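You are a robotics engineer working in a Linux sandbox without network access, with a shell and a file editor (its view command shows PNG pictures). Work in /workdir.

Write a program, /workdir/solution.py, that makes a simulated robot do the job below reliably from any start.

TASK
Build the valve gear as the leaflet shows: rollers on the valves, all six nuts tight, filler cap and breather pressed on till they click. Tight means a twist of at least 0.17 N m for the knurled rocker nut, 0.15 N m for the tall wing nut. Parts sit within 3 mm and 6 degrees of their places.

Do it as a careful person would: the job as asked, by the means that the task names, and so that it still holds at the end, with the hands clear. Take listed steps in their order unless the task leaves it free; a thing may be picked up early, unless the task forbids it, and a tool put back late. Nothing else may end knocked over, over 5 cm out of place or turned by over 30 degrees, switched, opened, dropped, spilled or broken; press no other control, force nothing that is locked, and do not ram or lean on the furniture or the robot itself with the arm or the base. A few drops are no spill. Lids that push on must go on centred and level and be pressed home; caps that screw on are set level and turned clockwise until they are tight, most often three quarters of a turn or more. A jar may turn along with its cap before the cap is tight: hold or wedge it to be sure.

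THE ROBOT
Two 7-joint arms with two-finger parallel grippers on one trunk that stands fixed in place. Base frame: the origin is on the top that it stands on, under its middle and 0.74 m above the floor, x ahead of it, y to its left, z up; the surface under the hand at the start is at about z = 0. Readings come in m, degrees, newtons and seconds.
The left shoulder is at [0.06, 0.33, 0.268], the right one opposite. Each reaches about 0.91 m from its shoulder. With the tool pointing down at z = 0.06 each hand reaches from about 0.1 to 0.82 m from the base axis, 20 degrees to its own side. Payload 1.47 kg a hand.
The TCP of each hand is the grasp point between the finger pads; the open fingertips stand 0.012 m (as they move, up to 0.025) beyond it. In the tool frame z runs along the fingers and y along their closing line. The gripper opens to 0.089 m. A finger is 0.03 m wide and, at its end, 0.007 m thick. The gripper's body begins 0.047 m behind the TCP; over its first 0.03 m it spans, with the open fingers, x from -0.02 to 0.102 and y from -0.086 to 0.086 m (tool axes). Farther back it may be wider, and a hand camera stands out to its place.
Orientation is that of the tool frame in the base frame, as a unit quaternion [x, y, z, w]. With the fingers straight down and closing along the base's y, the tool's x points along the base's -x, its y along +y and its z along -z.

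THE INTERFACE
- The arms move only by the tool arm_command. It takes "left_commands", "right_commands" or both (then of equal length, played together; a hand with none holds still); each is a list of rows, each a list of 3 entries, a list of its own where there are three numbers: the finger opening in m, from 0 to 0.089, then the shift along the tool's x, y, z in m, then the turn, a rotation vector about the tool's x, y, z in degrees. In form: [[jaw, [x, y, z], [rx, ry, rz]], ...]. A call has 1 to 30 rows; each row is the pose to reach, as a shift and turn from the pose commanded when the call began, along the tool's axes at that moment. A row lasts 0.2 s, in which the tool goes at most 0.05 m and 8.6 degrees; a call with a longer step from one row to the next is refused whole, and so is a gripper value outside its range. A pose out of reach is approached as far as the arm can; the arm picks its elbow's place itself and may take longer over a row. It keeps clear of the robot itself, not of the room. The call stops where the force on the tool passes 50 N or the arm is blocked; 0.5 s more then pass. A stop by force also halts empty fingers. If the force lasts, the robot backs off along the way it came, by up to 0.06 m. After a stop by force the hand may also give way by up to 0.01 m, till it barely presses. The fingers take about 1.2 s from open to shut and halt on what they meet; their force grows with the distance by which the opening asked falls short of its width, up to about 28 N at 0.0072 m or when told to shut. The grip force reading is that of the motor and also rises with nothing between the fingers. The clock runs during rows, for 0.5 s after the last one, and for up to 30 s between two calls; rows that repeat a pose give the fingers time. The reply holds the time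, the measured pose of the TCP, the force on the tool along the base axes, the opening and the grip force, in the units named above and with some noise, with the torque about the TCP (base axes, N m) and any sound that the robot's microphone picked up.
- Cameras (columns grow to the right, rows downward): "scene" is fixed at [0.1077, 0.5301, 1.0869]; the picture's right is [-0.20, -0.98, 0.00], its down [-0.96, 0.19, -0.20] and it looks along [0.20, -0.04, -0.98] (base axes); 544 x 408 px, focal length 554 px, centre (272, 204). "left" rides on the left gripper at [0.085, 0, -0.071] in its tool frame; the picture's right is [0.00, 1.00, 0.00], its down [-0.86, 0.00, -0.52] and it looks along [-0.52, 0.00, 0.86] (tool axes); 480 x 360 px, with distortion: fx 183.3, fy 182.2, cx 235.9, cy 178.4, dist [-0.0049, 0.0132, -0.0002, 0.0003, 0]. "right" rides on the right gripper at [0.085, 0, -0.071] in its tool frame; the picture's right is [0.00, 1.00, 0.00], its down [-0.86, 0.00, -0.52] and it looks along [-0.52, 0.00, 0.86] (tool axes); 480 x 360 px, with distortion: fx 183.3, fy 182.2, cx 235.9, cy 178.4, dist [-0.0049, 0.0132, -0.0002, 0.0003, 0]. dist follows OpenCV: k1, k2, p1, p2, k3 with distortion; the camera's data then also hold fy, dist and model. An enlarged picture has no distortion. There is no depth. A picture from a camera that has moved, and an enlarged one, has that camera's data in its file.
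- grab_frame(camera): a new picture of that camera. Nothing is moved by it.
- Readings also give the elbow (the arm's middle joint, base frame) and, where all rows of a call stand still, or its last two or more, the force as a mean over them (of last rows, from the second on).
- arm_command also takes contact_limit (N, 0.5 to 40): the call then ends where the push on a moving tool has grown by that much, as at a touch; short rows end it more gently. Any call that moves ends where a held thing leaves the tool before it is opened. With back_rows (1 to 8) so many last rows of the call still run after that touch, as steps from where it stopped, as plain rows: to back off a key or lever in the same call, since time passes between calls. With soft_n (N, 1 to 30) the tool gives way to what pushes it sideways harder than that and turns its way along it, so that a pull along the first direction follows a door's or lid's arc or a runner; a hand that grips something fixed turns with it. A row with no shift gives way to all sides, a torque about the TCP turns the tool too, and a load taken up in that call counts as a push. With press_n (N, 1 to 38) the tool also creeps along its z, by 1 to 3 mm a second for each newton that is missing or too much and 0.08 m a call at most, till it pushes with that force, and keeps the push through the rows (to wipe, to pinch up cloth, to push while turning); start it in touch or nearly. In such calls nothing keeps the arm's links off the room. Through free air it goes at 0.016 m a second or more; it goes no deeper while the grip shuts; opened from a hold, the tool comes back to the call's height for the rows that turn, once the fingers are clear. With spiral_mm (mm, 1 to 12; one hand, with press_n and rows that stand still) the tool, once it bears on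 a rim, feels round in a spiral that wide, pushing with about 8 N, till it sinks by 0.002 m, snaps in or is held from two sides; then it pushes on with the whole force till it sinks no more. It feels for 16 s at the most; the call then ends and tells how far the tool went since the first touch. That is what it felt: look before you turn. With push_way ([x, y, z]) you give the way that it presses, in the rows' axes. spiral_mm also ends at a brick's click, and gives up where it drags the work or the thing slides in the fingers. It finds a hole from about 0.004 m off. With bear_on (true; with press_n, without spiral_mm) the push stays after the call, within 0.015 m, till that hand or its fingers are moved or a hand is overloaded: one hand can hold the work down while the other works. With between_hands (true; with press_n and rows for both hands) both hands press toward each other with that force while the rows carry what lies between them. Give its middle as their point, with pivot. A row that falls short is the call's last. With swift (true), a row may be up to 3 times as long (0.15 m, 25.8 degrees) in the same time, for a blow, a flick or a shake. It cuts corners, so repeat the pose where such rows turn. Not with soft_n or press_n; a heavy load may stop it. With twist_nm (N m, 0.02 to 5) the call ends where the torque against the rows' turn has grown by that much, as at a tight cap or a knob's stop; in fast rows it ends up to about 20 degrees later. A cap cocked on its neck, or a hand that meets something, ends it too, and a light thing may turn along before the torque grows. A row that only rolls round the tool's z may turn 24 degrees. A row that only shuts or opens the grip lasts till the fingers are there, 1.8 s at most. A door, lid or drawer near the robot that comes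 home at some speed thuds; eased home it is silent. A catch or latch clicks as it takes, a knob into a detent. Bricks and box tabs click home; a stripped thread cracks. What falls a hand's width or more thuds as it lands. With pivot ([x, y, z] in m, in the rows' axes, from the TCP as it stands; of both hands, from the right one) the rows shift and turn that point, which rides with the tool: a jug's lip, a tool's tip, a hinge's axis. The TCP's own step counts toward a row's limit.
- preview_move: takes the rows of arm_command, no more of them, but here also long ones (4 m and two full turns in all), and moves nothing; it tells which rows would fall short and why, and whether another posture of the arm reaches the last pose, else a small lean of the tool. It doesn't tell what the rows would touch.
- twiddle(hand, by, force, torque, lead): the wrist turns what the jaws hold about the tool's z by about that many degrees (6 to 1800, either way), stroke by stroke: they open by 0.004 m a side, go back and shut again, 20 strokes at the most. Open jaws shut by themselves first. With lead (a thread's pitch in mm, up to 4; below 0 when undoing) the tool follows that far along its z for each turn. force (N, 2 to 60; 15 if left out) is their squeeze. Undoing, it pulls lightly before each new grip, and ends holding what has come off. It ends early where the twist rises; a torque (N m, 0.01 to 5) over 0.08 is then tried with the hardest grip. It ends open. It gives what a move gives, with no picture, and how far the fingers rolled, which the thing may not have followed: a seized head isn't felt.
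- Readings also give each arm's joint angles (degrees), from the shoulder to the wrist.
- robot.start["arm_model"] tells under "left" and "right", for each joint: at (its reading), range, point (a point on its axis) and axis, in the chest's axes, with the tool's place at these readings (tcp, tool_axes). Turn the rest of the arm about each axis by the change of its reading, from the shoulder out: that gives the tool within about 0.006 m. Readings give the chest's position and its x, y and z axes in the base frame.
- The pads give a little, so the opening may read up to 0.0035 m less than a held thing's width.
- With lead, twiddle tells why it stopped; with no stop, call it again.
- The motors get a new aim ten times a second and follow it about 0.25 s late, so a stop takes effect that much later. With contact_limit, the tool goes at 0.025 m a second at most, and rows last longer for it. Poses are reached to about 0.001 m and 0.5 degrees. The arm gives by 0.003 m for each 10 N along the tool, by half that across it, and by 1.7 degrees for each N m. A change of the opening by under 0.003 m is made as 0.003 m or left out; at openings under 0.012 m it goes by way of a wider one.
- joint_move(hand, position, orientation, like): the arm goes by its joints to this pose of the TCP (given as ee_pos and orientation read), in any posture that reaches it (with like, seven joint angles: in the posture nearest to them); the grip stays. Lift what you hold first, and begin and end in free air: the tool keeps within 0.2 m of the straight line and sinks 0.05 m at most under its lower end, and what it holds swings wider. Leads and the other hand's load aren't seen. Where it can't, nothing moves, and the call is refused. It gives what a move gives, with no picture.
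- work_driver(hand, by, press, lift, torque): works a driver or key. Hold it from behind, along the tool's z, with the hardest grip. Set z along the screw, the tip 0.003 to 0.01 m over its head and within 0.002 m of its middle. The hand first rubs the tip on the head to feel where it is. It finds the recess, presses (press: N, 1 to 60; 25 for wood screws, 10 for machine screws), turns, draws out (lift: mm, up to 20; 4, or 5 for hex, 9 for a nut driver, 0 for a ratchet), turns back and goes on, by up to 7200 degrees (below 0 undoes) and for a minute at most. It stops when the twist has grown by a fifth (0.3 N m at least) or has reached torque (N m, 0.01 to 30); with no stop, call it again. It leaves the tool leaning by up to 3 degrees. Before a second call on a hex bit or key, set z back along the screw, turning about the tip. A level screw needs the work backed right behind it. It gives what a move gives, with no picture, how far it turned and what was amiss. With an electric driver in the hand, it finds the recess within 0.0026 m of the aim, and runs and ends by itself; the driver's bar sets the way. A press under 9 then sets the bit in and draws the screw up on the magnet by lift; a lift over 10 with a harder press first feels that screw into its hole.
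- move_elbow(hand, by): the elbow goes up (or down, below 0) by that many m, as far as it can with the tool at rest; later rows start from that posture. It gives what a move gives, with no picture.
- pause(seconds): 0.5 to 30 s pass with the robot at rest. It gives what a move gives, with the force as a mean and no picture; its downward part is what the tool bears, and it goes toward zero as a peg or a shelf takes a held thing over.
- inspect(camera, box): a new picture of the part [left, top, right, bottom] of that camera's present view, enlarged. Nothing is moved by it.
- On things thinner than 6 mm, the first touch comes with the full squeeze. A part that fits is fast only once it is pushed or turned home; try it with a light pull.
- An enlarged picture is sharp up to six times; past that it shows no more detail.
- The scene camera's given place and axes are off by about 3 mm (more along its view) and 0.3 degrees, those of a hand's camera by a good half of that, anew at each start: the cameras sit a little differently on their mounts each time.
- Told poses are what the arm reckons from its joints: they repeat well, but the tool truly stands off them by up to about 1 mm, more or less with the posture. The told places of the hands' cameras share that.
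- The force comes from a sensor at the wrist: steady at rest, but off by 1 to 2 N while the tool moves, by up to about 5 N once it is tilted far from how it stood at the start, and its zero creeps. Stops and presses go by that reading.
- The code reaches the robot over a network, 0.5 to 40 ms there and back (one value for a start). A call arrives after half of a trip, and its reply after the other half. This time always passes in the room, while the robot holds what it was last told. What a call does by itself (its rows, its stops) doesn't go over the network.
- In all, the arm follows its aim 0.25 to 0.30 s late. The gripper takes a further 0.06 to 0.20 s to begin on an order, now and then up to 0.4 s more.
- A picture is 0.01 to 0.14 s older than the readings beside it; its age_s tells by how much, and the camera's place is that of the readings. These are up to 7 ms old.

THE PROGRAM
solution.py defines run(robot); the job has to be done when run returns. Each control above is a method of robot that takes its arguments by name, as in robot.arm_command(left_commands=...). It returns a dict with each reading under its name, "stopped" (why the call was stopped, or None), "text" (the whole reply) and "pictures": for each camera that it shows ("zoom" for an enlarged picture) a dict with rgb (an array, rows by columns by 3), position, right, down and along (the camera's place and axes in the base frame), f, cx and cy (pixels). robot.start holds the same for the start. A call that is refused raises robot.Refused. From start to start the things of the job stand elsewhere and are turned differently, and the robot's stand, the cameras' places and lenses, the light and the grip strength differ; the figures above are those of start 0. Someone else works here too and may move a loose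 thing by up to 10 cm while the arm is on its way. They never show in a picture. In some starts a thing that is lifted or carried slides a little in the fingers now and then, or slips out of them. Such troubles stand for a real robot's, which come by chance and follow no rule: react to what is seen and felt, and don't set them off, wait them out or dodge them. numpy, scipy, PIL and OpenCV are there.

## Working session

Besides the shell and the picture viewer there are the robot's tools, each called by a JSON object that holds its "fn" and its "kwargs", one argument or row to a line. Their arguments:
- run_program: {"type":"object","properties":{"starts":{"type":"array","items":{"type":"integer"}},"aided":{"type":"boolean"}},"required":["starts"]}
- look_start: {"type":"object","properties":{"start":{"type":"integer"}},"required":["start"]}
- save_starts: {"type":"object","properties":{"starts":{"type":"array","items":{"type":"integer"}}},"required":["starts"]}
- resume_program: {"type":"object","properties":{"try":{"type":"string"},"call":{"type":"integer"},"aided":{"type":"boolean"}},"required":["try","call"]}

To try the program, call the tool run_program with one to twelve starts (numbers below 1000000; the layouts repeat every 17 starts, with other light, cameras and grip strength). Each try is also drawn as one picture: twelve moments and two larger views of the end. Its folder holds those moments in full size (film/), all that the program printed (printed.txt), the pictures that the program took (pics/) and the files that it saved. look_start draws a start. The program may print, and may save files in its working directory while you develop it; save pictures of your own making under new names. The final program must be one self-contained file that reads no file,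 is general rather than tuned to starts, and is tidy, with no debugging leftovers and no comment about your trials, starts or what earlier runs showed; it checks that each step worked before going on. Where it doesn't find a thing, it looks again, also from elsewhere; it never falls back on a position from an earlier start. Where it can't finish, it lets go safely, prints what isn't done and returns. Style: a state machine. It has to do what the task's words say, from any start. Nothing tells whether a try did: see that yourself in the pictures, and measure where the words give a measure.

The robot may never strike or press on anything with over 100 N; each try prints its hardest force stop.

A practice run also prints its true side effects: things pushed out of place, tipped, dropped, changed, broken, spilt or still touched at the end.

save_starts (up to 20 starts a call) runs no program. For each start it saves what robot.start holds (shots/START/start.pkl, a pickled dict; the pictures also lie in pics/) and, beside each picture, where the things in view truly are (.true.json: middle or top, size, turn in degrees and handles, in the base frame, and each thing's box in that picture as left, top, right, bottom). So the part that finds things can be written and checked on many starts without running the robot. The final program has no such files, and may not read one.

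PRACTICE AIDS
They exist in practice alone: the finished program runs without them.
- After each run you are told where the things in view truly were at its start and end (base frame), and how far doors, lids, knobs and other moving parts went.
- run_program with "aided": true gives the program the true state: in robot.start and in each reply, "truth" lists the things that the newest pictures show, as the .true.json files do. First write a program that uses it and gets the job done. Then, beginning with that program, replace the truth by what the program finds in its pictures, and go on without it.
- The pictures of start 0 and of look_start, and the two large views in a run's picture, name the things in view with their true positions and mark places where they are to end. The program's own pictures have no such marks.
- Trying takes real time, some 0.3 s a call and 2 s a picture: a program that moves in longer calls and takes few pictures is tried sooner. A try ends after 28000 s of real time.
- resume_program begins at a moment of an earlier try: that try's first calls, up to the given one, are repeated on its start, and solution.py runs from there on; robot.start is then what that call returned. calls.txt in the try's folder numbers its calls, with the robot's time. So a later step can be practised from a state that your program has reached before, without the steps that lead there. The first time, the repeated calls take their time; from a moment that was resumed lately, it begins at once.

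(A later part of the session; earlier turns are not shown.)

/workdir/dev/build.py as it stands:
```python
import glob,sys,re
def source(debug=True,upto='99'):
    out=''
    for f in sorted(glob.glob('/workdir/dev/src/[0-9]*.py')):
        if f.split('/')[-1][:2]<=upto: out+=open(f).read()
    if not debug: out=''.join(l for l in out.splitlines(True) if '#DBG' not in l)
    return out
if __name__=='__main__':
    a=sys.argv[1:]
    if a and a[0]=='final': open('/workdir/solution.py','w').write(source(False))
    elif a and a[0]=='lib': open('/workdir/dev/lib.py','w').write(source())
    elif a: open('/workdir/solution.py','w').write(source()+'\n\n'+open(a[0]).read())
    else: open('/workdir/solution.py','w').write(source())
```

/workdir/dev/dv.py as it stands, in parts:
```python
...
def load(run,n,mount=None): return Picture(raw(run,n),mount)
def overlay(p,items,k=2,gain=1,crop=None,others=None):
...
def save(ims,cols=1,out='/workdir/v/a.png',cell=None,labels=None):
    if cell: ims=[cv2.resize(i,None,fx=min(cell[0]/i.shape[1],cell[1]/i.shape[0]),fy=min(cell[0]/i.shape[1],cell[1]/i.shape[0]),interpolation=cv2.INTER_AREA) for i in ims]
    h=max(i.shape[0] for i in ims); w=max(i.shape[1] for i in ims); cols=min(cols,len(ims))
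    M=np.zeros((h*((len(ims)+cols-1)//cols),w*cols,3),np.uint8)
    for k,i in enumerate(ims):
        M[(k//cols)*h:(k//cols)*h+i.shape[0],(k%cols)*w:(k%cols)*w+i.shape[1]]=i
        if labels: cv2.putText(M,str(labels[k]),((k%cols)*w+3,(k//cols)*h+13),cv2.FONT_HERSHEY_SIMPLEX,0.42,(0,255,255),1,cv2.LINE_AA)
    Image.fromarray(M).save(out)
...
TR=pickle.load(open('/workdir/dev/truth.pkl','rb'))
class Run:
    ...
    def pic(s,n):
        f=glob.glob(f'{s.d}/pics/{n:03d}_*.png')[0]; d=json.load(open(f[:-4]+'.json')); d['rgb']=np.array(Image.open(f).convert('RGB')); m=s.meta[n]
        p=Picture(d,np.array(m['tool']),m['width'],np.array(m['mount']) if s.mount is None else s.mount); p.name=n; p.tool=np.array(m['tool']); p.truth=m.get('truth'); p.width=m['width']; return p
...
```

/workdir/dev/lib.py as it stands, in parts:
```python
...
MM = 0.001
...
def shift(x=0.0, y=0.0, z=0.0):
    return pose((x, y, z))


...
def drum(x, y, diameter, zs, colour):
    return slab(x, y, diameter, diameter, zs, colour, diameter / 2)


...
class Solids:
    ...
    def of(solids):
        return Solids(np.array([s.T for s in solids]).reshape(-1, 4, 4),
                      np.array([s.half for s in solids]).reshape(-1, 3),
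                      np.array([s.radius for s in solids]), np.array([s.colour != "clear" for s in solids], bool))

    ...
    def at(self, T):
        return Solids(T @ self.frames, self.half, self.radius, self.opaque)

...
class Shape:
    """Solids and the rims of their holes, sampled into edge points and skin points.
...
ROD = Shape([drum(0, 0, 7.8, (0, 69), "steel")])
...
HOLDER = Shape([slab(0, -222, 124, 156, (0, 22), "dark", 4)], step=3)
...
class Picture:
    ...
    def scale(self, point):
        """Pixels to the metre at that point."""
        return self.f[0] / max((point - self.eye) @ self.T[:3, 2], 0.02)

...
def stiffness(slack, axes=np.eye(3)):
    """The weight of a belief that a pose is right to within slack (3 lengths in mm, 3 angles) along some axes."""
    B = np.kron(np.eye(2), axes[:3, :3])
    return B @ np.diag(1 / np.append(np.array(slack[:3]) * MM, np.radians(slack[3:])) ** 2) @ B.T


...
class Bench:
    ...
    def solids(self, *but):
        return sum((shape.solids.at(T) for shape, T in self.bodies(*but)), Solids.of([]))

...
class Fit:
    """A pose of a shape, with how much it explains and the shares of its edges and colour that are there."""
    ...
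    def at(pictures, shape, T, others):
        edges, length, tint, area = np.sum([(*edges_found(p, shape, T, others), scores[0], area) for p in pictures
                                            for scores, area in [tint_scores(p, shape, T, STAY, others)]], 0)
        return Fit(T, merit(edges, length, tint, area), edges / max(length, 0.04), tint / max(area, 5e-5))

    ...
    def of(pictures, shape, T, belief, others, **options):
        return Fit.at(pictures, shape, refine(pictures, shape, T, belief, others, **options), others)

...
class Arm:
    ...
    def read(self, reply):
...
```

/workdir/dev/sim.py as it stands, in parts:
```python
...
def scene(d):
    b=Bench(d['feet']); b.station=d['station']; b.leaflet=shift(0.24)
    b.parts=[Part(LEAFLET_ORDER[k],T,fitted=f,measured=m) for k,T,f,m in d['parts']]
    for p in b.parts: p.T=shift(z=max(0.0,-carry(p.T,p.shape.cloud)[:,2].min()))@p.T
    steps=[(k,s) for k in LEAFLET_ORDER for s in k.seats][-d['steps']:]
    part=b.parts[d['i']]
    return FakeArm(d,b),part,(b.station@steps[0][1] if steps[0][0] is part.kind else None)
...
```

```bash
cd /workdir; grep -n "calibrated" runs/031_start10*/log.txt | cut -c1-150; cat > /tmp/b.py <<'EOF'
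from dv import *
import re
R=Run('031_start107'); ims=[]; lab=[]
for l in R.log:
    m=re.match(r'  (hold|pre-grasp) (\d+) <\(([-\d.]+),([-\d.]+),([-\d.]+)\) yaw ([-\d.]+) tilt ([-\d.]+)',l)
    if m and int(m[2]) in (86,101,110,115,167,181,189,193):
        p=R.pic(int(m[2])); T=shift(*[float(v)*MM for v in m.groups()[2:5]])
        ims.append(overlay(p,[(ROD,T)],k=4,gain=1.5,crop=14)); lab.append(m[2]+f' {p.scale(T[:3,3])/1000:.1f}')
save(ims,8,cell=(230,800),labels=lab)
EOF
./py /tmp/b.py; cat dev/src/20_shapes.py | sed -n 1,140p
```

```text
runs/031_start101/log.txt:13:calibrated (289.6,192.9,0.1) yaw 0.1 tilt 0.0 [-1.2 -0.6  0.9]
runs/031_start102/log.txt:12:calibrated (289.6,492.5,-0.0) yaw 0.2 tilt 0.0 [0.2 1.7 0.5]
runs/031_start103/log.txt:12:calibrated (290.0,393.0,-0.0) yaw -0.1 tilt 0.0 [ 0.6 -0.5 -1.6]
runs/031_start104/log.txt:12:calibrated (240.1,42.7,0.2) yaw 0.2 tilt 0.0 [0.4 0.2 1.9]
runs/031_start105/log.txt:12:calibrated (289.6,492.5,-0.1) yaw 0.4 tilt 0.0 [-0.9  0.  -1.4]
runs/031_start106/log.txt:12:calibrated (239.8,442.3,0.0) yaw 0.2 tilt 0.0 [ 0.4  0.2 -0.2]
runs/031_start107/log.txt:13:calibrated (289.9,192.5,-0.0) yaw -0.1 tilt 0.0 [-0.3  0.3 -2.6]
runs/031_start108/log.txt:12:calibrated (290.5,392.1,-0.0) yaw 0.1 tilt 0.0 [-0.3  0.4  0.1]


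# ---------------------------------------------------------------- solids and shapes

@dataclass
class Solid:
    """A rounded rectangle drawn out along its own z; a cylinder when the rounding is full."""
    T: np.ndarray
    half: np.ndarray
    radius: float
    colour: str


def block(xs, ys, zs, colour, radius=0.0):
    ends = np.array([xs, ys, zs], float) * MM
    return Solid(pose(ends.mean(1)), np.abs(ends[:, 1] - ends[:, 0]) / 2, radius * MM, colour)


def slab(x, y, length, width, zs, colour, radius=0.0):
    return block((x - length / 2, x + length / 2), (y - width / 2, y + width / 2), zs, colour, radius)


def drum(x, y, diameter, zs, colour):
    return slab(x, y, diameter, diameter, zs, colour, diameter / 2)


def moved(T, solid):
    return Solid(T @ solid.T, solid.half, solid.radius, solid.colour)


class Solids:
    """Many solids as arrays, for distances and lines of sight."""

    def __init__(self, frames, half, radius, opaque):
        self.frames, self.half, self.radius, self.opaque = frames, half, radius, opaque

    @staticmethod
    def of(solids):
        return Solids(np.array([s.T for s in solids]).reshape(-1, 4, 4),
                      np.array([s.half for s in solids]).reshape(-1, 3),
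                      np.array([s.radius for s in solids]), np.array([s.colour != "clear" for s in solids], bool))

    def __add__(self, other):
        return Solids(*(np.concatenate([getattr(self, k), getattr(other, k)])
                        for k in ("frames", "half", "radius", "opaque")))

    def __getitem__(self, which):
        return Solids(self.frames[which], self.half[which], self.radius[which], self.opaque[which])

    def __len__(self):
        return len(self.radius)

    def at(self, T):
        return Solids(T @ self.frames, self.half, self.radius, self.opaque)

    def local(self, points):
        return (points[None] - self.frames[:, None, :3, 3]) @ self.frames[:, :3, :3]

    def distances(self, points):
        """Signed distance from each solid (rows) to each point (columns)."""
        q = np.abs(self.local(points)) - self.half[:, None]
        r = self.radius[:, None]
        u, v, w = q[..., 0] + r, q[..., 1] + r, q[..., 2]
        flat = np.hypot(np.maximum(u, 0), np.maximum(v, 0)) + np.minimum(np.maximum(u, v), 0) - r
        return np.hypot(np.maximum(flat, 0), np.maximum(w, 0)) + np.minimum(np.maximum(flat, w), 0)

    def distance(self, points):
        if not len(self):
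            return np.full(len(points), np.inf)
        return self.distances(points).min(0)

    def hulls(self, grown=0.0):
        """For each solid, 24 points whose convex hull it fills."""
        ring = np.array([spin(Z * a) @ X for a in range(15, 360, 30)]) / np.cos(np.radians(15))
        half, radius = self.half[:, None], self.radius[:, None, None]
        rim, end = np.sign(ring) * (half - radius) + (radius + grown) * ring, (half + grown) * Z
        return carry_all(self.frames, np.concatenate([rim + end, rim - end], 1))

    def hide(self, points, eye, own=None):
        """Which points are hidden from the eye; own[i] is a solid that does not count for point i."""
        if not len(self) or not len(points):
            return np.zeros(len(points), bool)
        middle = self.frames[:, :3, 3] - eye
        rays = unit(points - eye)
        along = middle @ rays.T
        close = (middle ** 2).sum(1)[:, None] - along ** 2 < (self.half ** 2).sum(1)[:, None]
        s, p = np.nonzero(close & self.opaque[:, None])
        if own is not None:
            s, p = s[own[p] != s], p[own[p] != s]
        axes = self.frames[s, :3, :3]
        start = np.einsum("ni,nij->nj", points[p] - self.frames[s, :3, 3], axes)
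        way = np.einsum("ni,nij->nj", eye - points[p], axes) + 1e-12
        is_round = self.radius[s] > 0.99 * self.half[s, :2].max(1)
        half = self.half[s] - 0.2 * MM - np.outer(np.where(is_round, 0, 0.2 * self.radius[s]), (1, 1, 0))
        a, b = (-half - start) / way, (half - start) / way
        enter, leave = np.maximum(np.minimum(a, b).max(1), 0), np.minimum(np.maximum(a, b).min(1), 1)
        t = np.clip(-(start * way)[:, :2].sum(1) / (way[:, :2] ** 2).sum(1), enter, leave)
        off_axis = np.linalg.norm((start + t[:, None] * way)[:, :2], axis=1)
        hit = (enter < leave) & (~is_round | (off_axis < half[:, 0]))
        return np.bincount(p[hit], minlength=len(points)) > 0


def outline(solid, step):
    """Points round a solid's cross-section, about a step apart, and the outward normals there."""
    a, b = solid.half[:2] - solid.radius
    points, normals = [], []
    for k, (sx, sy) in enumerate(((1, 1), (-1, 1), (-1, -1), (1, -1))):
        n = int(np.ceil(np.pi / 2 * solid.radius / step))
        for t in (k + (np.arange(n) + 0.5) / max(n, 1)) * np.pi / 2:
            normals.append(np.array([np.cos(t), np.sin(t), 0]))
            points.append(np.array([sx * a, sy * b, 0]) + solid.radius * normals[-1])
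        normal = np.round(spin(Z * 90 * (k + 1)) @ X)
        length = 2 * (b if k % 2 else a)
        n = int(round(length / step))
        for t in (np.arange(n) + 0.5) / max(n, 1):
            normals.append(normal)
            points.append(np.array([sx * a, sy * b, 0]) + solid.radius * normal + t * length * np.cross(Z, normal))
    return np.array(points), np.array(normals)


def spread(half, step):
    n = max(1, int(round(2 * half / step)))
    return ((np.arange(n) + 0.5) / n * 2 - 1) * half


class Shape:
    """Solids and the rims of their holes, sampled into edge points and skin points.

    holes: (x, y, z, diameter, +1 or -1 for the way that the face looks), in millimetres.
    """

    def __init__(self, solids, holes=(), step=1.5):
        self.list, self.solids, self.step = solids, Solids.of(solids), step * MM
        self.holes = np.array(holes, float).reshape(-1, 5) * (MM, MM, MM, MM, 1)

    @cached_property
    def edges(self):
        """Rows of: point, tangent, the normals of the two faces that meet there, is-smooth, solid's index."""
        rows = []
```

View /workdir/v/a.png

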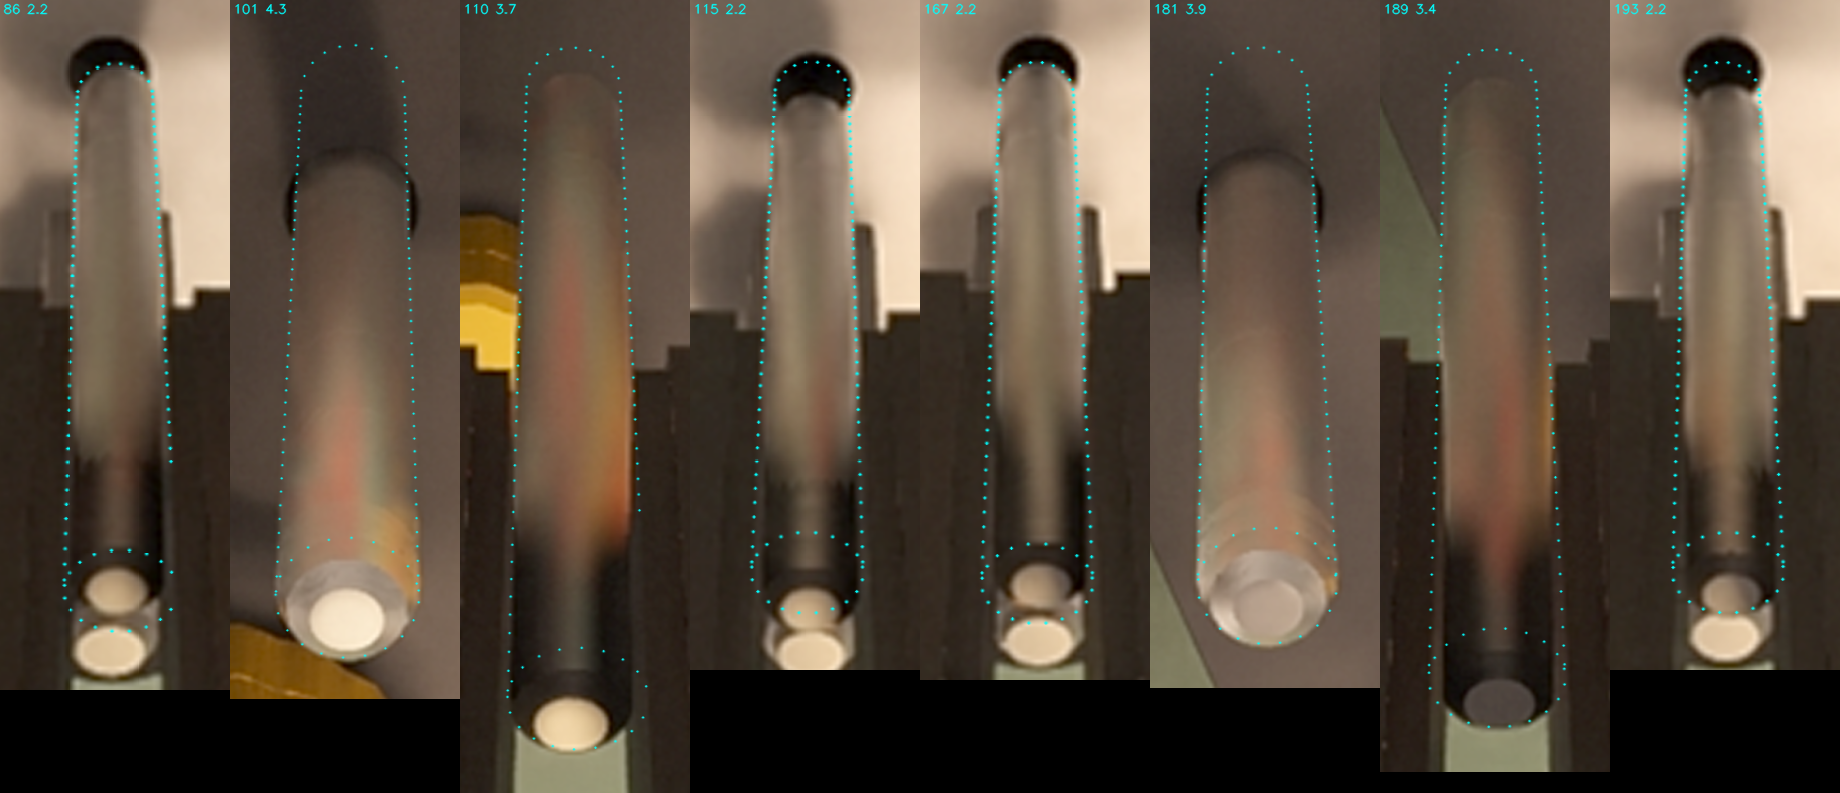

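```bash
cd /workdir; sed -n 140,230p dev/src/20_shapes.py; ls shots | head -3; python3 - <<'EOF'
import json,glob
f=sorted(glob.glob('/workdir/shots/*/pics/*scene.true.json'))[0]
d=json.load(open(f))
for t in (d if isinstance(d,list) else d.get('things',d)):
    print(t)
EOF
```

```text
        def add(T, point, tangent, one, other, smooth, index):
            parts = np.broadcast_arrays(point, tangent, one, other)
            rows.append(np.column_stack([carry(T, parts[0])] + [v @ T[:3, :3].T for v in parts[1:]]
                                        + [np.tile((smooth, index), (len(parts[0]), 1))]))

        for i, s in enumerate(self.list):
            if s.colour == "clear":
                continue
            points, normals = outline(s, self.step)
            for side in (-1, 1):
                add(s.T, points + side * s.half[2] * Z, np.cross(Z, normals), normals, side * Z, 0, i)
            heights = np.outer(spread(s.half[2], self.step), Z)
            facet = 10 if s.radius else 90
            for t in np.arange(facet / 2, 360, facet):
                normal, one, other = (spin(Z * (t + d)) @ X for d in (0, -facet / 2, facet / 2))
                foot = np.sign(normal) * (s.half - s.radius) + s.radius * normal
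                add(s.T, foot * (1, 1, 0) + heights, Z, one, other, s.radius > 0, i)
        for x, y, z, diameter, side in self.holes:
            points, normals = outline(drum(0, 0, diameter / MM, (0, 0), ""), 0.4 * self.step)
            add(shift(x, y, z), points, np.cross(Z, normals), side * Z, side * Z, 0, -1)
        rows = np.vstack(rows)
        point, one, other = rows[:, :3], rows[:, 6:9], rows[:, 9:12]
        buried = self.solids.distance(point) < -0.1 * MM
        flush = np.zeros(len(rows), bool)
        for a, b in ((one, other), (other, one)):
            flush |= ((self.solids.distance(point + 0.2 * MM * (a - b)) < 0) & (rows[:, 13] >= 0)
                      & (self.solids.distance(point + 0.2 * MM * (a + b)) > 0) & (rows[:, 12] == 0)
                      & (self.solids.distance(point + 0.2 * MM * (b - a)) > 0))
        return rows[~buried & ~flush]

    @cached_property
    def skin(self):
        """Points on the outer surface, their normals, colours and solids' indices."""
        points, normals, owners = [], [], []
        step = 1.4 * self.step
        for i, s in enumerate(self.list):
            rim, out = outline(s, step)
            grid = np.array([(x, y, 0) for x in spread(s.half[0], step) for y in spread(s.half[1], step)])
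            grid = grid[self.solids[[i]].distance(carry(s.T, grid)) < 0]
            faces = [(rim + z * Z, out) for z in spread(s.half[2], step)]
            faces += [(grid + side * s.half[2] * Z, np.tile(side * Z, (len(grid), 1))) for side in (-1, 1)]
            for p, n in faces:
                points.append(carry(s.T, p))
                normals.append(n @ s.T[:3, :3].T)
                owners.append(np.full(len(p), i))
        points, normals, owners = np.vstack(points), np.vstack(normals), np.concatenate(owners)
        keep = self.solids.distance(points + 0.2 * MM * normals) > 0
        for x, y, z, diameter, _ in self.holes:
            keep &= (np.hypot(points[:, 0] - x, points[:, 1] - y) > diameter / 2) | (abs(points[:, 2] - z) > 0.1 * MM)
        colours = np.array([s.colour for s in self.list])[owners]
        return points[keep], normals[keep], colours[keep], owners[keep]

    @cached_property
    def cloud(self):
        """Points all over the surface, corners included, for collision checks."""
        return np.vstack([self.skin[0], self.edges[self.edges[:, 12] == 0, :3]])

    @cached_property
    def centre(self):
        return (self.cloud.min(0) + self.cloud.max(0)) / 2

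    @cached_property
    def reach(self):
        return float(np.linalg.norm(self.cloud - self.centre, axis=1).max())

    def height(self, turned):
        """How high its centre is above its lowest point when it is turned so."""
        return -((self.cloud - self.centre) @ turned[2, :3]).min()

    def edges_seen(self, T, eye, others=None):
        """Points and tangents of the edges that an eye sees when the shape is at T."""
        e, own_eye = self.edges, carry(inverse(T), eye)
        sight = own_eye - e[:, :3]
        one, other = (e[:, 6:9] * sight).sum(1) > 0, (e[:, 9:12] * sight).sum(1) > 0
        e = e[np.where(e[:, 12] > 0, one != other, one | other)]
        e = e[~self.solids.hide(e[:, :3], own_eye, e[:, 13])]
        points, tangents = carry(T, e[:, :3]), e[:, 3:6] @ T[:3, :3].T
        seen = ~others.hide(points, eye) if others is not None else slice(None)
        return points[seen], tangents[seen]

    def skin_seen(self, T, eye, others=None):
        """Points, colours and weights (the share of their area that faces the eye) of the skin in view."""
        points, normals, colours, owners = self.skin
        own_eye = carry(inverse(T), eye)
        facing = (normals * unit(own_eye - points)).sum(1)
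        seen = np.nonzero((facing > 0.15) & (colours != "clear"))[0]
        seen = seen[~self.solids.hide(points[seen], own_eye, owners[seen])]
        if others is not None:
            seen = seen[~others.hide(carry(T, points[seen]), eye)]
        return carry(T, points[seen]), colours[seen], facing[seen]
0
1
10
{'name': 'pushrod', 'centre': [0.326, 0.331, 0.039], 'size': [0.008, 0.008, 0.07], 'yaw': -90.0, 'tilt': 0, 'foot_top_z': [0.004, 0.074], 'box': [347, 179, 355, 189]}
{'name': 'rocker arm', 'centre': [0.148, 0.518, 0.01], 'size': [0.021, 0.061, 0.02], 'yaw': 73.0, 'tilt': 0, 'foot_top_z': [0.0, 0.02], 'box': [268, 279, 280, 311]}
{'name': 'pushrod', 'centre': [0.326, 0.291, 0.039], 'size': [0.008, 0.008, 0.07], 'yaw': -90.0, 'tilt': 0, 'foot_top_z': [0.004, 0.074], 'box': [367, 175, 376, 185]}
{'name': 'rocker arm', 'centre': [0.169, 0.434, 0.01], 'size': [0.021, 0.061, 0.02], 'yaw': 106.0, 'tilt': 0, 'foot_top_z': [0.0, 0.02], 'box': [304, 261, 325, 292]}
{'name': 'pushrod', 'centre': [0.326, 0.251, 0.039], 'size': [0.008, 0.008, 0.07], 'yaw': -90.0, 'tilt': 0, 'foot_top_z': [0.004, 0.074], 'box': [387, 171, 396, 181]}
{'name': 'rocker arm', 'centre': [0.347, 0.757, 0.018], 'size': [0.021, 0.061, 0.02], 'yaw': -178.0, 'tilt': 0, 'foot_top_z': [0.008, 0.028], 'box': [119, 211, 151, 226]}
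{'name': 'pushrod', 'centre': [0.326, 0.211, 0.039], 'size': [0.008, 0.008, 0.07], 'yaw': -90.0, 'tilt': 0, 'foot_top_z': [0.004, 0.074], 'box': [406, 167, 417, 178]}
{'name': 'rocker arm', 'centre': [0.16, 0.661, 0.01], 'size': [0.021, 0.061, 0.02], 'yaw': -102.0, 'tilt': 0, 'foot_top_z': [0.0, 0.02], 'box': [193, 287, 206, 320]}
{'name': 'pushrod guide', 'centre': [0.419, 0.496, 0.005], 'size': [0.058, 0.016, 0.01], 'yaw': -39.0, 'tilt': 0, 'foot_top_z': [0.0, 0.01], 'box': [249, 147, 268, 175]}
{'name': 'pushrod guide', 'centre': [0.485, 0.508, 0.005], 'size': [0.058, 0.016, 0.01], 'yaw': -98.0, 'tilt': 0, 'foot_top_z': [0.0, 0.01], 'box': [233, 126, 261, 136]}
{'name': 'cork gasket', 'centre': [0.45, 0.678, 0.014], 'size': [0.212, 0.094, 0.004], 'yaw': -90.0, 'tilt': 0, 'foot_top_z': [0.012, 0.016], 'box': [112, 130, 222, 194]}
{'name': 'clear rocker cover', 'centre': [0.449, 0.33, 0.043], 'size': [0.212, 0.094, 0.086], 'yaw': 81.0, 'tilt': 0, 'foot_top_z': [0.0, 0.086], 'box': [283, 100, 388, 156]}
{'name': 'knurled rocker nut', 'centre': [0.165, 0.588, 0.008], 'size': [0.023, 0.023, 0.015], 'yaw': -62.0, 'tilt': 0, 'foot_top_z': [0.0, 0.015], 'box': [230, 288, 243, 300]}
{'name': 'knurled rocker nut', 'centre': [0.124, 0.716, 0.008], 'size': [0.023, 0.023, 0.015], 'yaw': -72.0, 'tilt': 0, 'foot_top_z': [0.0, 0.015], 'box': [171, 322, 181, 329]}
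{'name': 'knurled rocker nut', 'centre': [0.276, 0.734, 0.012], 'size': [0.023, 0.023, 0.015], 'yaw': -64.0, 'tilt': 0, 'foot_top_z': [0.004, 0.019], 'box': [146, 245, 159, 258]}
{'name': 'knurled rocker nut', 'centre': [0.273, 0.68, 0.012], 'size': [0.023, 0.023, 0.015], 'yaw': 73.0, 'tilt': 0, 'foot_top_z': [0.004, 0.019], 'box': [174, 241, 186, 254]}
```

```bash
cd /workdir; cat dev/src/47_search.py
```

```text
# ---------------------------------------------------------------- finding things in pictures

def sweep(picture, patches, places):
    """The likeliest poses, over some places and all headings, of patches: points that should be bright in an image."""
    guesses = []
    for yaw in range(-180, 180, 10):
        scores = 0
        for points, image in patches:
            pixels = picture.project(places[:, None] + carry(turn(Z, yaw), points))
            scores = scores + (sample(image, pixels) * picture.inside(pixels)).mean(1) / len(patches)
        guesses.append((scores.max(), pose(places[scores.argmax()]) @ turn(Z, yaw)))
    return sorted(guesses, key=lambda guess: -guess[0])


def find_station(picture):
    """The station's pose in a wide picture, or None: first by its light and dark plates, then by their edges."""
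    pattern = np.array([(x, y, 1) for x in (-0.8, 0, 0.8) for y in (-0.8, -0.3, 0.3, 0.8)])
    patches = [(carry(plate.T, pattern * plate.half), picture.tints[plate.colour])
               for plate in (HEAD.list[2], HOLDER.list[0], TRAY.list[0])]
    beside = [(x, y, 0) for x in (-0.09, 0.09) for y in np.arange(-0.3, 0.31, 0.1)]
    guesses = sweep(picture, patches + [(beside, picture.tints["green"])], box_of_shifts((240, 560, 0), 10) + (0.36, 0.2, 0))
    shifts, found = box_of_shifts((24, 24, 0), 3), []
    for _, guess in guesses[:3]:
        for T in (guess @ turn(Z, d) for d in (-4, -2, 0, 2, 4)):
            scores = merits([picture], STATION, T, shifts, 3, None)
            found.append((scores.max(), pose(shifts[scores.argmax()]) @ T))
    fit = Fit.of([picture], STATION, max(found, key=lambda f: f[0])[1], stiffness((5, 5, 1, 0.2, 0.2, 2)), None,
                 tolerances=(3, 2, 1.5, 1.5))
    say('station', fit)  #DBG
    return fit.T if fit.edges > 0.3 and fit.tint > 0.6 else None


def find_leaflet(picture, station):
    """The pose, in the station's frame, of the middle of the leaflet's foot: where the bench's green ends."""
    def greens(T, x, ys):
        points = carry(station @ T, np.outer(ys, Y) + x * X)
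        pixels = picture.project(points)
        is_seen = picture.inside(pixels) & ~picture.hand.hide(points, picture.eye)
        return (sample(picture.tints["green"], pixels[None])[0] - 0.5) * is_seen

    ys = np.arange(-0.17, 0.17, 0.005)
    T = max((shift(x * MM) @ turn(Z, yaw) for x in range(224, 260) for yaw in np.arange(-5, 5, 0.5)),
            key=lambda T: (greens(T, -0.004, ys) - greens(T, 0.004, ys)).sum())
    ys = np.arange(-0.28, 0.28, 0.002)
    green = greens(T, 0.012, ys)
    return T @ shift(y=max(ys[110:171], key=lambda y: green @ np.sign(np.abs(ys - y) - 0.218) - abs(y)))


def centred(shape, turned, centre):
    return pose(centre - turned[:3, :3] @ shape.centre, turned[:3, :3])


def headings(kind, rest):
    """A way of lying, in steps round the vertical."""
    if kind.is_round and abs(rest[2, 2]) > 0.5:
        return [rest]
    step = min(15.0, np.degrees(5 * MM / kind.shape.reach))
    return [turn(Z, yaw) @ rest for yaw in np.arange(0, 180 if len(kind.twins) > 1 else 360, step)]


def about_centre(shape, T, vector):
    return nudge(T, np.append(np.zeros(3), np.radians(vector)), carry(T, shape.centre))


def best_shifts(pictures, shape, poses, shifts, blur, others, count):
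    """The best few of the poses, each moved by the shift that suits it."""
    found = []
    for T in poses:
        scores = merits(pictures, shape, T, shifts, blur, others)
        found.append((scores.max(), pose(shifts[scores.argmax()]) @ T))
    return [T for _, T in sorted(found, key=lambda f: -f[0])[:count]]


@dataclass
class Fit:
    """A pose of a shape, with how much it explains and the shares of its edges and colour that are there."""
    T: np.ndarray
    merit: float
    edges: float
    tint: float

    @staticmethod
    def at(pictures, shape, T, others):
        edges, length, tint, area = np.sum([(*edges_found(p, shape, T, others), scores[0], area) for p in pictures
                                            for scores, area in [tint_scores(p, shape, T, STAY, others)]], 0)
        return Fit(T, merit(edges, length, tint, area), edges / max(length, 0.04), tint / max(area, 5e-5))

    @staticmethod
    def of(pictures, shape, T, belief, others, **options):
        return Fit.at(pictures, shape, refine(pictures, shape, T, belief, others, **options), others)

    def clarity(self, kind):
        """How plainly a part of this kind shows: above 1 it is there."""
        return min(self.edges / (kind.plain_fallen if 45 < tilt_of(self.T) < 135 else kind.plain), self.tint / 0.45)

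    def __repr__(self): return f'<{show(self.T)} m{self.merit:.0f} e{self.edges:.2f} t{self.tint:.2f}>'  #DBG


def best_of(fits):
    return max(fits, key=lambda fit: fit.merit)


def rough_fit(picture, kind, pixel, reach, bench, others):
    """The best pose of a part that lies flat about where a pixel of one picture points."""
    step, shape, poses = max(2.0, reach / 7), kind.shape, []
    for rest in kind.rests:
        lying = [bench.resting(shape, turned, picture, pixel) for turned in headings(kind, rest)]
        poses += best_shifts([picture], shape, lying, box_of_shifts((reach, reach, 0), step), 0.7 * step, others, 2)
    belief = stiffness((4, 4, 1 + 0.05 * shape.reach / MM, 3, 3, 8))
    return best_of(Fit.of([picture], shape, T, belief, others, tolerances=(2, 1.5, 1, 0.8)) for T in poses)


def full_fit(pictures, kind, centre, bench, others):
    """The best pose of a part near a point, whichever way it lies or leans, from pictures of several sides."""
    shape, fits, coarse = kind.shape, [], max(1.0, kind.shape.reach / 0.04)
    belief, tolerances = stiffness((5, 5, 5, 12, 12, 12)), np.geomspace(2 * coarse, 0.7, round(4 * coarse ** 0.5))
    for rest in kind.rests:
        poses = [centred(shape, turned, centre) for turned in headings(kind, rest)]
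        poses = best_shifts(pictures, shape, poses, box_of_shifts((7.5, 7.5, 7.5), 2.5), 1.7, others, 3)
        if kind is ROCKERS:
            poses = [poses[0], about_centre(shape, poses[0], 180 * Z)]
        for T in poses:
            leaning = [about_centre(shape, T, spin(Z * way) @ X * lean) for lean in kind.leans for way in range(0, 360, 45)]
            leaning = best_shifts(pictures, shape, leaning, coarse * box_of_shifts((3, 3, 3), 1.5), coarse, others, 2)
            fits += [Fit.of(pictures, shape, start, belief, others, tolerances=tolerances) for start in [T] + leaning]
    return polished(pictures, shape, [fit.T for fit in sorted(fits, key=lambda fit: -fit.merit)[:3]], bench, others)


def standing_fit(pictures, part, others):
    """The best pose of a part that stands on end; where it does not show plainly, it may be turned or higher."""
    kind, belief = part.kind, stiffness((1, 1, 0.7, 0.2, 0.2, 10))
    T = pose(part.T[:3, 3]) @ turn(Z, yaw_of(part.T))
    fits = [Fit.of(pictures, kind.shape, T, belief, others)]
    if fits[0].clarity(kind) < 1.4:
        poses = [T @ turned for turned in ALL_ROUND[:1 if kind.is_round else 12]]
        poses = best_shifts(pictures, kind.shape, poses, box_of_shifts((4.5, 4.5, 12), 1.5), 1.2, others, 2)
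        fits += [Fit.of(pictures, kind.shape, T, belief, others) for T in poses]
    return best_of(fits)


def polished(pictures, shape, poses, bench, others):
    """The best close fit from some poses; lying squarely on the floor is preferred where it explains as much."""
    free = best_of(Fit.of(pictures, shape, T, stiffness((5, 5, 5, 12, 12, 12)), others,
                          tolerances=(1, 0.7, 0.5, 0.5, 0.4)) for T in poses)
    flat = Fit.of(pictures, shape, bench.levelled(shape, free.T), stiffness((2, 2, 0.5, 0.3, 0.3, 3)), others,
                  tolerances=(1, 0.6, 0.4, 0.4))
    return flat if flat.merit > 0.94 * free.merit else free


def silhouette(picture, solids, grown=0.0):
    """The polygons that some solids cover in a picture."""
    for points in solids.hulls(grown):
        points = points[(points - picture.eye) @ picture.T[:3, 2] > 0.01]
        yield cv2.convexHull(np.clip(picture.project(points), -9000, 9000).astype(np.int32)) if len(points) else None


def unexplained(picture, bench):
    """The pixels that show neither the bench top nor anything known on it."""
    odd = 1 - picture.tints["green"]
    for shape in (RACK, TRAY, HOLDER):
        for solid, polygon in zip(shape.list, silhouette(picture, shape.solids.at(bench.station))):
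            if polygon is not None:
                inside = cv2.fillConvexPoly(np.zeros(odd.shape, np.uint8), polygon, 1) > 0
                own = picture.tints["steel" if solid.colour == "cream" else solid.colour]
                odd[inside] = np.minimum(1 - picture.tints["green"], 1 - own)[inside]
    fixed = bench.robot.solids + (LEAFLET.solids.at(bench.leaflet) + HEAD.solids).at(bench.station)
    hand = picture.hand[picture.hand.opaque]
    known = sum((part.shape.solids.at(part.T) for part in bench.parts if part.is_sure), fixed + hand)
    odd = (odd > 0.5).astype(np.uint8)
    for polygon in silhouette(picture, known, 2.5 * MM):
        if polygon is not None:
            cv2.fillConvexPoly(odd, polygon, 0)
    return odd


def blobs(picture, mask, thinnest):
    """The middle pixel and the diagonal (mm) of each blob in a mask that is no thinner than so many millimetres."""
    size = 2 * int(thinnest * MM * picture.f[0] / picture.eye[2] / 2) + 1
    mask = cv2.morphologyEx(mask, cv2.MORPH_OPEN, cv2.getStructuringElement(cv2.MORPH_ELLIPSE, (size, size)))
    for contour in cv2.findContours(mask, cv2.RETR_EXTERNAL, cv2.CHAIN_APPROX_SIMPLE)[0]:
        middle, sides, _ = cv2.minAreaRect(contour)
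        if picture.inside(contour[:, 0], 1).all():
            yield np.array(middle), span(sides) / picture.scale(picture.on_level(middle, 0.01)) / MM


def rings_on_plates(picture, bench):
    """Pixels at which a nut's outline shows on or beside the dark plates, where its colour does not stand out."""
    shifts, others = box_of_shifts((24, 24, 0), 1.5), bench.solids(*bench.unsure())
    for x, y in itertools.product(np.arange(-0.06, 0.22, 0.045), np.arange(-0.3, 0.32, 0.045)):
        centre = carry(bench.station, (x, y, 0))
        T = pose(centre + min(bench.floor(centre), 0.022) * Z)
        if picture.inside(picture.project(T[:3, 3]), -20):
            scores, length = edge_scores(picture, NUT, T, shifts, 1.0 * MM, None)
            top = carry(T, (0, 0, 0.015)) + shifts[scores.argmax()]
            if length > 0.04 and scores.max() > 0.4 * length and not others.hide(top[None], picture.eye)[0]:
                yield picture.project(top - 0.0075 * Z)


def sightings(picture, bench, kinds):
    """Yields what a picture shows besides known things: a pixel, a length (mm) and the kinds that it may be."""
    odd, small = unexplained(picture, bench), [kind for kind in kinds if kind.is_small]
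    places = carry(bench.station, box_of_shifts((360, 360, 0), 10))
    places = places[bench.covers(places) & picture.inside(picture.project(places))]
    for kind in (kind for kind in kinds if not kind.is_small):
        points, normals, colours, _ = kind.shape.skin
        points = points[(normals[:, 2] > 0.9) & (colours == kind.tint)]
        image = cv2.blur(odd * picture.tints[kind.tint], (5, 5))
        if len(places) and image.sum() > 100:
            score, T = sweep(picture, [(points[::len(points) // 50] + 0.005 * Z, image)], places)[0]
            if score > 0.4:
                yield picture.project(carry(T, kind.shape.centre)), 2 * kind.shape.reach / MM + 16, [kind]
    for pixel, length in blobs(picture, odd * bench.within(picture.on_level(picture.pixels, 0.0)), 5):
        if 16 < length < 140:
            yield pixel, length, [kind for kind in small if length > kind.shape.reach / MM]
    if NUTS in kinds:
        for pixel in rings_on_plates(picture, bench):
            yield pixel, 2 * NUT.reach / MM, [NUTS]


def guesses_on_head(picture, kind, bench):
    """The likeliest few poses of a part that may have dropped on the head, or on what is fitted there."""
    shape, relief, shifts, fits = kind.shape, Relief(bench.solids()), box_of_shifts((18, 18, 0), 3), []
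    for place in carry(bench.station, box_of_shifts((36, 108, 0), 36)):
        poses, level = [], relief.usual_height(place + shifts / 2)
        for rest in kind.rests:
            lying = [centred(shape, turned, (*place[:2], level + shape.height(rest))) for turned in headings(kind, rest)]
            poses += best_shifts([picture], shape, lying, shifts, 2, None, 1)
        belief = stiffness((4, 4, 6, 8, 8, 8))
        fits.append(best_of(Fit.of([picture], shape, T, belief, None, tolerances=(2, 1.4, 1, 0.7)) for T in poses))
    fits = [fit for fit in fits if fit.clarity(kind) > 0.8 and not bench.is_known(Part(kind, fit.T))]
    fits.sort(key=lambda fit: -fit.merit)
    say('  on head', picture.name, kind.name, *fits[:5])  #DBG
    return [Part(kind, tidied(kind, fit.T), clarity) for fit, clarity in zip(fits, (0.9, 0.85, 0.8))]


def grounded(picture, shape, fit, bench, others):
    """The fit moved along the line of sight till the shape rests on the floor: one picture tells little of distance."""
    T = bench.resting(shape, fit.T, picture, picture.project(carry(fit.T, shape.centre)))
    if -2 * MM < fit.T[2, 3] - T[2, 3] < 6 * MM:
        return fit
    return Fit.of([picture], shape, T, stiffness((4, 4, 1.5, 5, 5, 8)), others, tolerances=(1.2, 0.8, 0.6))


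def recognised(pictures, kinds, point, length, bench, others):
    """The part, of one of these kinds, that explains best a thing of some length (mm) at a point."""
    pixel, fits = pictures[0].project(point), {}
    for kind in kinds:
        reach = 6 + min(20.0, abs(length / 2 - kind.shape.reach / MM))
        fits[kind] = rough_fit(pictures[0], kind, pixel, reach, bench, others)
    ranked = sorted(kinds, key=lambda kind: -fits[kind].merit)
    if len(pictures) > 1 or ranked[0].is_small and fits[ranked[0]].clarity(ranked[0]) < 1.3:
        fits = {kind: full_fit(pictures, kind, carry(fits[kind].T, kind.shape.centre), bench, others)
                for kind in ranked[:1 + 2 * len(pictures)] if fits[kind].tint > 0.25 or kind is ranked[0]}
    if len(pictures) == 1:
        fits = {kind: grounded(pictures[0], kind.shape, fit, bench, others) for kind, fit in fits.items()}
    kind = max(fits, key=lambda kind: fits[kind].merit)
    say('   recognised', [p.name for p in pictures], round(length), kind.name, fits[kind], *(f'{k.name[-5:]}:{f.merit:.0f}' for k, f in fits.items()))  #DBG
    return Part(kind, tidied(kind, fits[kind].T), fits[kind].clarity(kind))
```

```bash
cd /workdir; cat > /tmp/b.py <<'EOF'
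from dv import *
import re
sets=[]
for name in ['031_start101','031_start103','031_start107','031_start108','030_start94','030_start96']:
    R=Run(name)
    for l in R.log:
        m=re.match(r'  examined pushrod \[(\d+), (\d+)\] <\(([-\d.]+),([-\d.]+),([-\d.]+)\) yaw ([-\d.]+) tilt ([-\d.]+)',l)
        if m and float(m[7])<3:
            H=TR[R.start%17]['H']
            sets.append(([R.pic(int(m[1])),R.pic(int(m[2]))],shift(float(m[3])*MM,float(m[4])*MM,0.004),HOLDER.solids.at(shift(*H,0))))
print(len(sets))
def ev(shape):
    r=[]
    for ps,T,o in sets:
        f=Fit.of(ps,shape,T,stiffness((2,2,2,0.2,0.2,10)),o,tolerances=(1,0.7,0.5,0.35,0.35)); r.append((f.merit,f.edges,f.T[2,3]/MM))
    r=np.array(r); return r.mean(0).round(3), r[:,2].std().round(2)
print('old',ev(ROD))
for D in (7.8,8.0):
  for d in (4,4.4,4.8):
    for c in (1.4,1.8,2.2):
        print(D,d,c,ev(Shape([drum(0,0,D,(c,70-c),'steel'),drum(0,0,d,(0,70),'steel')])))
EOF
./py /tmp/b.py
```

```text
24
old (array([78.617,  0.633,  3.149]), np.float64(0.84))
7.8 4 1.4 (array([96.794,  0.661,  3.574]), np.float64(0.58))
7.8 4 1.8 (array([97.161,  0.672,  3.65 ]), np.float64(0.58))
7.8 4 2.2 (array([95.138,  0.667,  3.89 ]), np.float64(0.65))
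7.8 4.4 1.4 (array([91.96 ,  0.636,  3.841]), np.float64(0.69))
7.8 4.4 1.8 (array([92.424,  0.644,  3.976]), np.float64(0.66))
7.8 4.4 2.2 (array([91.439,  0.646,  4.077]), np.float64(0.65))
7.8 4.8 1.4 (array([86.348,  0.605,  4.426]), np.float64(0.66))
7.8 4.8 1.8 (array([86.697,  0.61 ,  4.487]), np.float64(0.53))
7.8 4.8 2.2 (array([86.349,  0.614,  4.382]), np.float64(0.42))
8.0 4 1.4 (array([95.8  ,  0.65 ,  3.496]), np.float64(0.58))
8.0 4 1.8 (array([96.518,  0.663,  3.531]), np.float64(0.61))
8.0 4 2.2 (array([94.902,  0.663,  3.664]), np.float64(0.58))
8.0 4.4 1.4 (array([90.298,  0.621,  3.823]), np.float64(0.66))
8.0 4.4 1.8 (array([91.277,  0.635,  3.792]), np.float64(0.68))
8.0 4.4 2.2 (array([90.45 ,  0.638,  3.862]), np.float64(0.64))
8.0 4.8 1.4 (array([84.498,  0.588,  4.281]), np.float64(0.71))
8.0 4.8 1.8 (array([84.653,  0.594,  4.194]), np.float64(0.62))
8.0 4.8 2.2 (array([83.876,  0.596,  4.11 ]), np.float64(0.41))
```

```bash
cd /workdir; python3 - <<'EOF'
s=open('/tmp/b.py').read()
s=s.replace("for D in (7.8,8.0):","for D in (7.6,7.8,8.0):").replace("(4,4.4,4.8)","(3.4,3.7,4.0)").replace("(1.4,1.8,2.2)","(1.8,2.1)")
s+='''
sh=Shape([drum(0,0,7.8,(2,68),'steel'),drum(0,0,4,(0,70),'steel')]); ims=[]
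for ps,T,o in sets[::4]:
    f=Fit.of(ps,sh,T,stiffness((2,2,2,0.2,0.2,10)),o,tolerances=(1,0.7,0.5,0.35,0.35))
    ims+=[overlay(p,[(sh,f.T)],k=4,gain=1.3,crop=10,others=o) for p in ps]
save(ims,6,cell=(300,450))
'''
open('/tmp/c.py','w').write(s)
EOF
./py /tmp/c.py
```

```text
24
old (array([78.617,  0.633,  3.149]), np.float64(0.84))
7.6 3.4 1.8 (array([93.071,  0.632,  3.903]), np.float64(0.53))
7.6 3.4 2.1 (array([92.395,  0.635,  4.018]), np.float64(0.53))
7.6 3.7 1.8 (array([96.614,  0.658,  3.798]), np.float64(0.55))
7.6 3.7 2.1 (array([95.082,  0.655,  3.976]), np.float64(0.59))
7.6 4.0 1.8 (array([96.097,  0.667,  3.875]), np.float64(0.66))
7.6 4.0 2.1 (array([94.44 ,  0.666,  4.047]), np.float64(0.67))
7.8 3.4 1.8 (array([94.042,  0.641,  3.518]), np.float64(0.57))
7.8 3.4 2.1 (array([93.582,  0.645,  3.667]), np.float64(0.49))
7.8 3.7 1.8 (array([96.769,  0.663,  3.538]), np.float64(0.58))
7.8 3.7 2.1 (array([96.551,  0.669,  3.676]), np.float64(0.53))
7.8 4.0 1.8 (array([97.161,  0.672,  3.65 ]), np.float64(0.58))
7.8 4.0 2.1 (array([96.452,  0.676,  3.857]), np.float64(0.69))
8.0 3.4 1.8 (array([92.835,  0.628,  3.246]), np.float64(0.49))
8.0 3.4 2.1 (array([92.432,  0.638,  3.376]), np.float64(0.46))
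8.0 3.7 1.8 (array([96.013,  0.653,  3.317]), np.float64(0.52))
8.0 3.7 2.1 (array([95.733,  0.661,  3.458]), np.float64(0.52))
8.0 4.0 1.8 (array([96.518,  0.663,  3.531]), np.float64(0.61))
8.0 4.0 2.1 (array([95.906,  0.67 ,  3.644]), np.float64(0.57))
```

View /workdir/v/a.png

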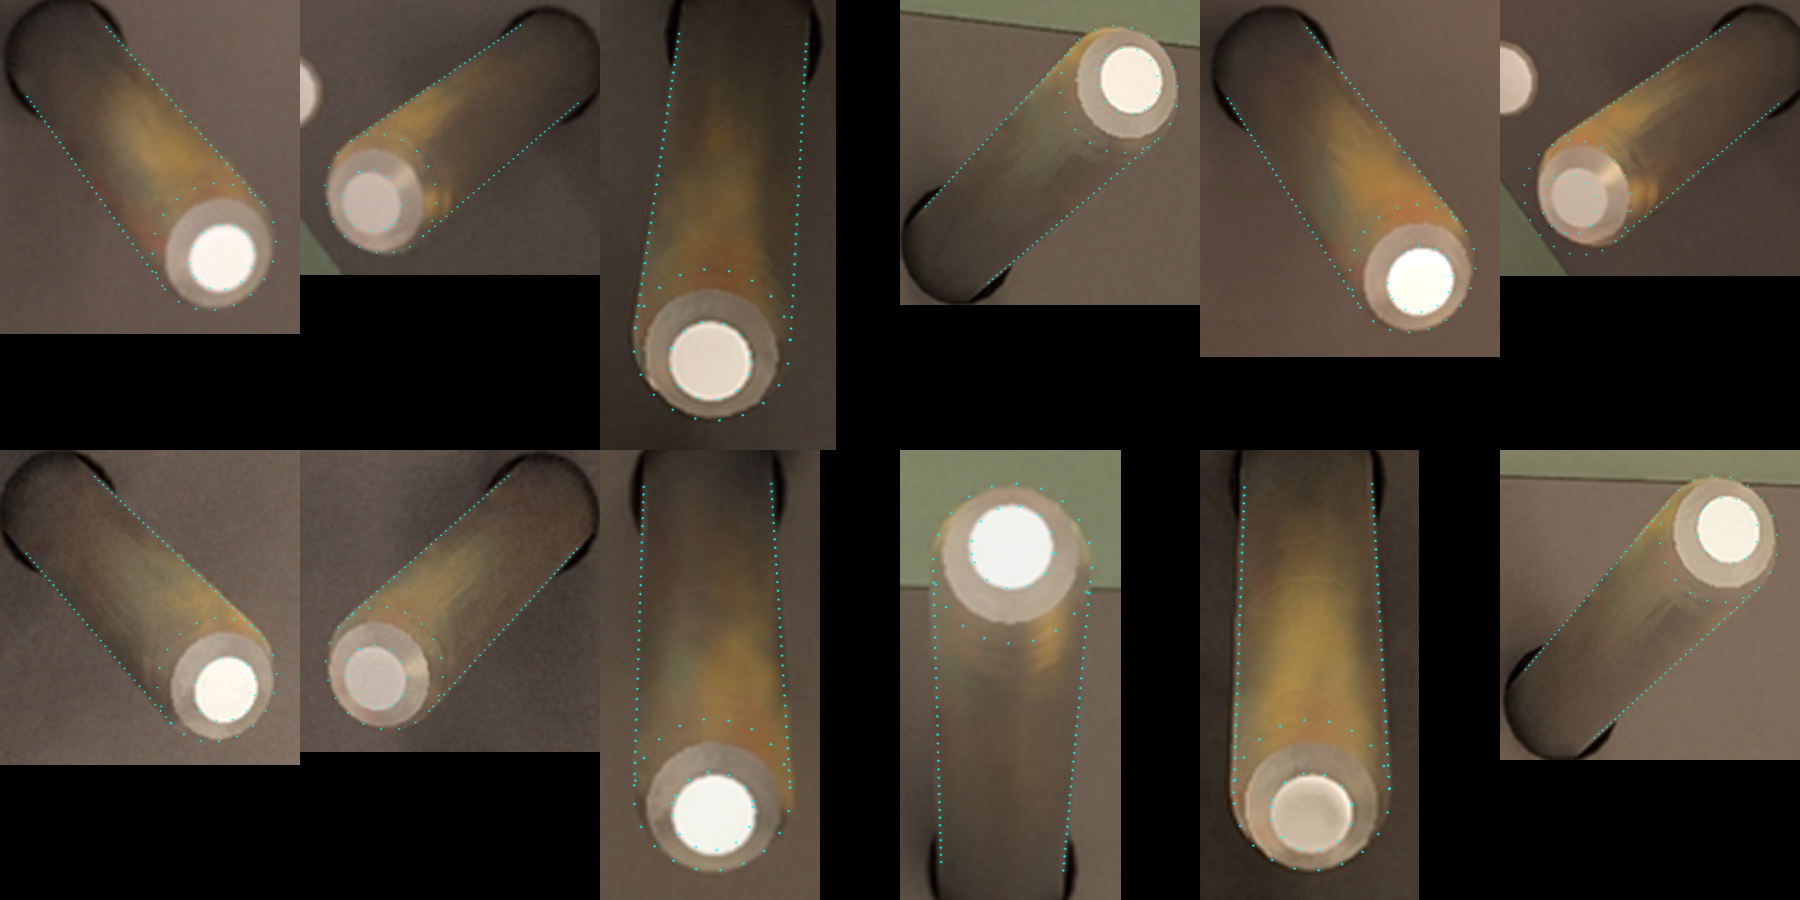

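```bash
cd /workdir; python3 - <<'EOF'
s=open('/tmp/b.py').read().split("for D in")[0]
s+='''
def mk(D,d,d2,c1,c2): return Shape([drum(0,0,D,(c2,70-c2),'steel'),drum(0,0,d2,(c1,70-c1),'steel'),drum(0,0,d,(0,70),'steel')])
x=[7.9,3.9,6.6,1.2,3.5]; best=ev(mk(*x)); print(x,best)
for rnd in range(2):
  for k,st in enumerate((0.15,0.15,0.2,0.3,0.8)):
    for sg in (1,-1):
        y=list(x); y[k]=round(y[k]+sg*st,2); r=ev(mk(*y))
        if r[0][0]>best[0][0]: x,best=y,r; print(x,best); break
sh=mk(*x); ims=[]
for ps,T,o in sets[::4]:
    f=Fit.of(ps,sh,T,stiffness((2,2,2,0.2,0.2,10)),o,tolerances=(1,0.7,0.5,0.35,0.35))
    ims+=[overlay(p,[(sh,f.T)],k=4,gain=1.3,crop=10,others=o) for p in ps[:1]]
save(ims,6,cell=(260,400))
'''
open('/tmp/c.py','w').write(s)
EOF
./py /tmp/c.py
```

```text
24
old (array([78.617,  0.633,  3.149]), np.float64(0.84))
[7.9, 3.9, 6.6, 1.2, 3.5] (array([103.34 ,   0.705,   4.112]), np.float64(0.45))
[8.05, 3.9, 6.6, 1.2, 3.5] (array([111.467,   0.703,   4.067]), np.float64(0.45))
[8.05, 3.75, 6.6, 1.2, 3.5] (array([111.605,   0.698,   4.103]), np.float64(0.44))
[8.05, 3.75, 6.8, 1.2, 3.5] (array([112.266,   0.701,   4.046]), np.float64(0.44))
[8.05, 3.75, 6.8, 0.9, 3.5] (array([112.483,   0.701,   3.804]), np.float64(0.46))
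[8.05, 3.75, 6.8, 0.9, 4.3] (array([114.341,   0.699,   3.778]), np.float64(0.46))
[8.05, 3.75, 6.8, 0.9, 5.1] (array([114.635,   0.701,   3.774]), np.float64(0.47))
```

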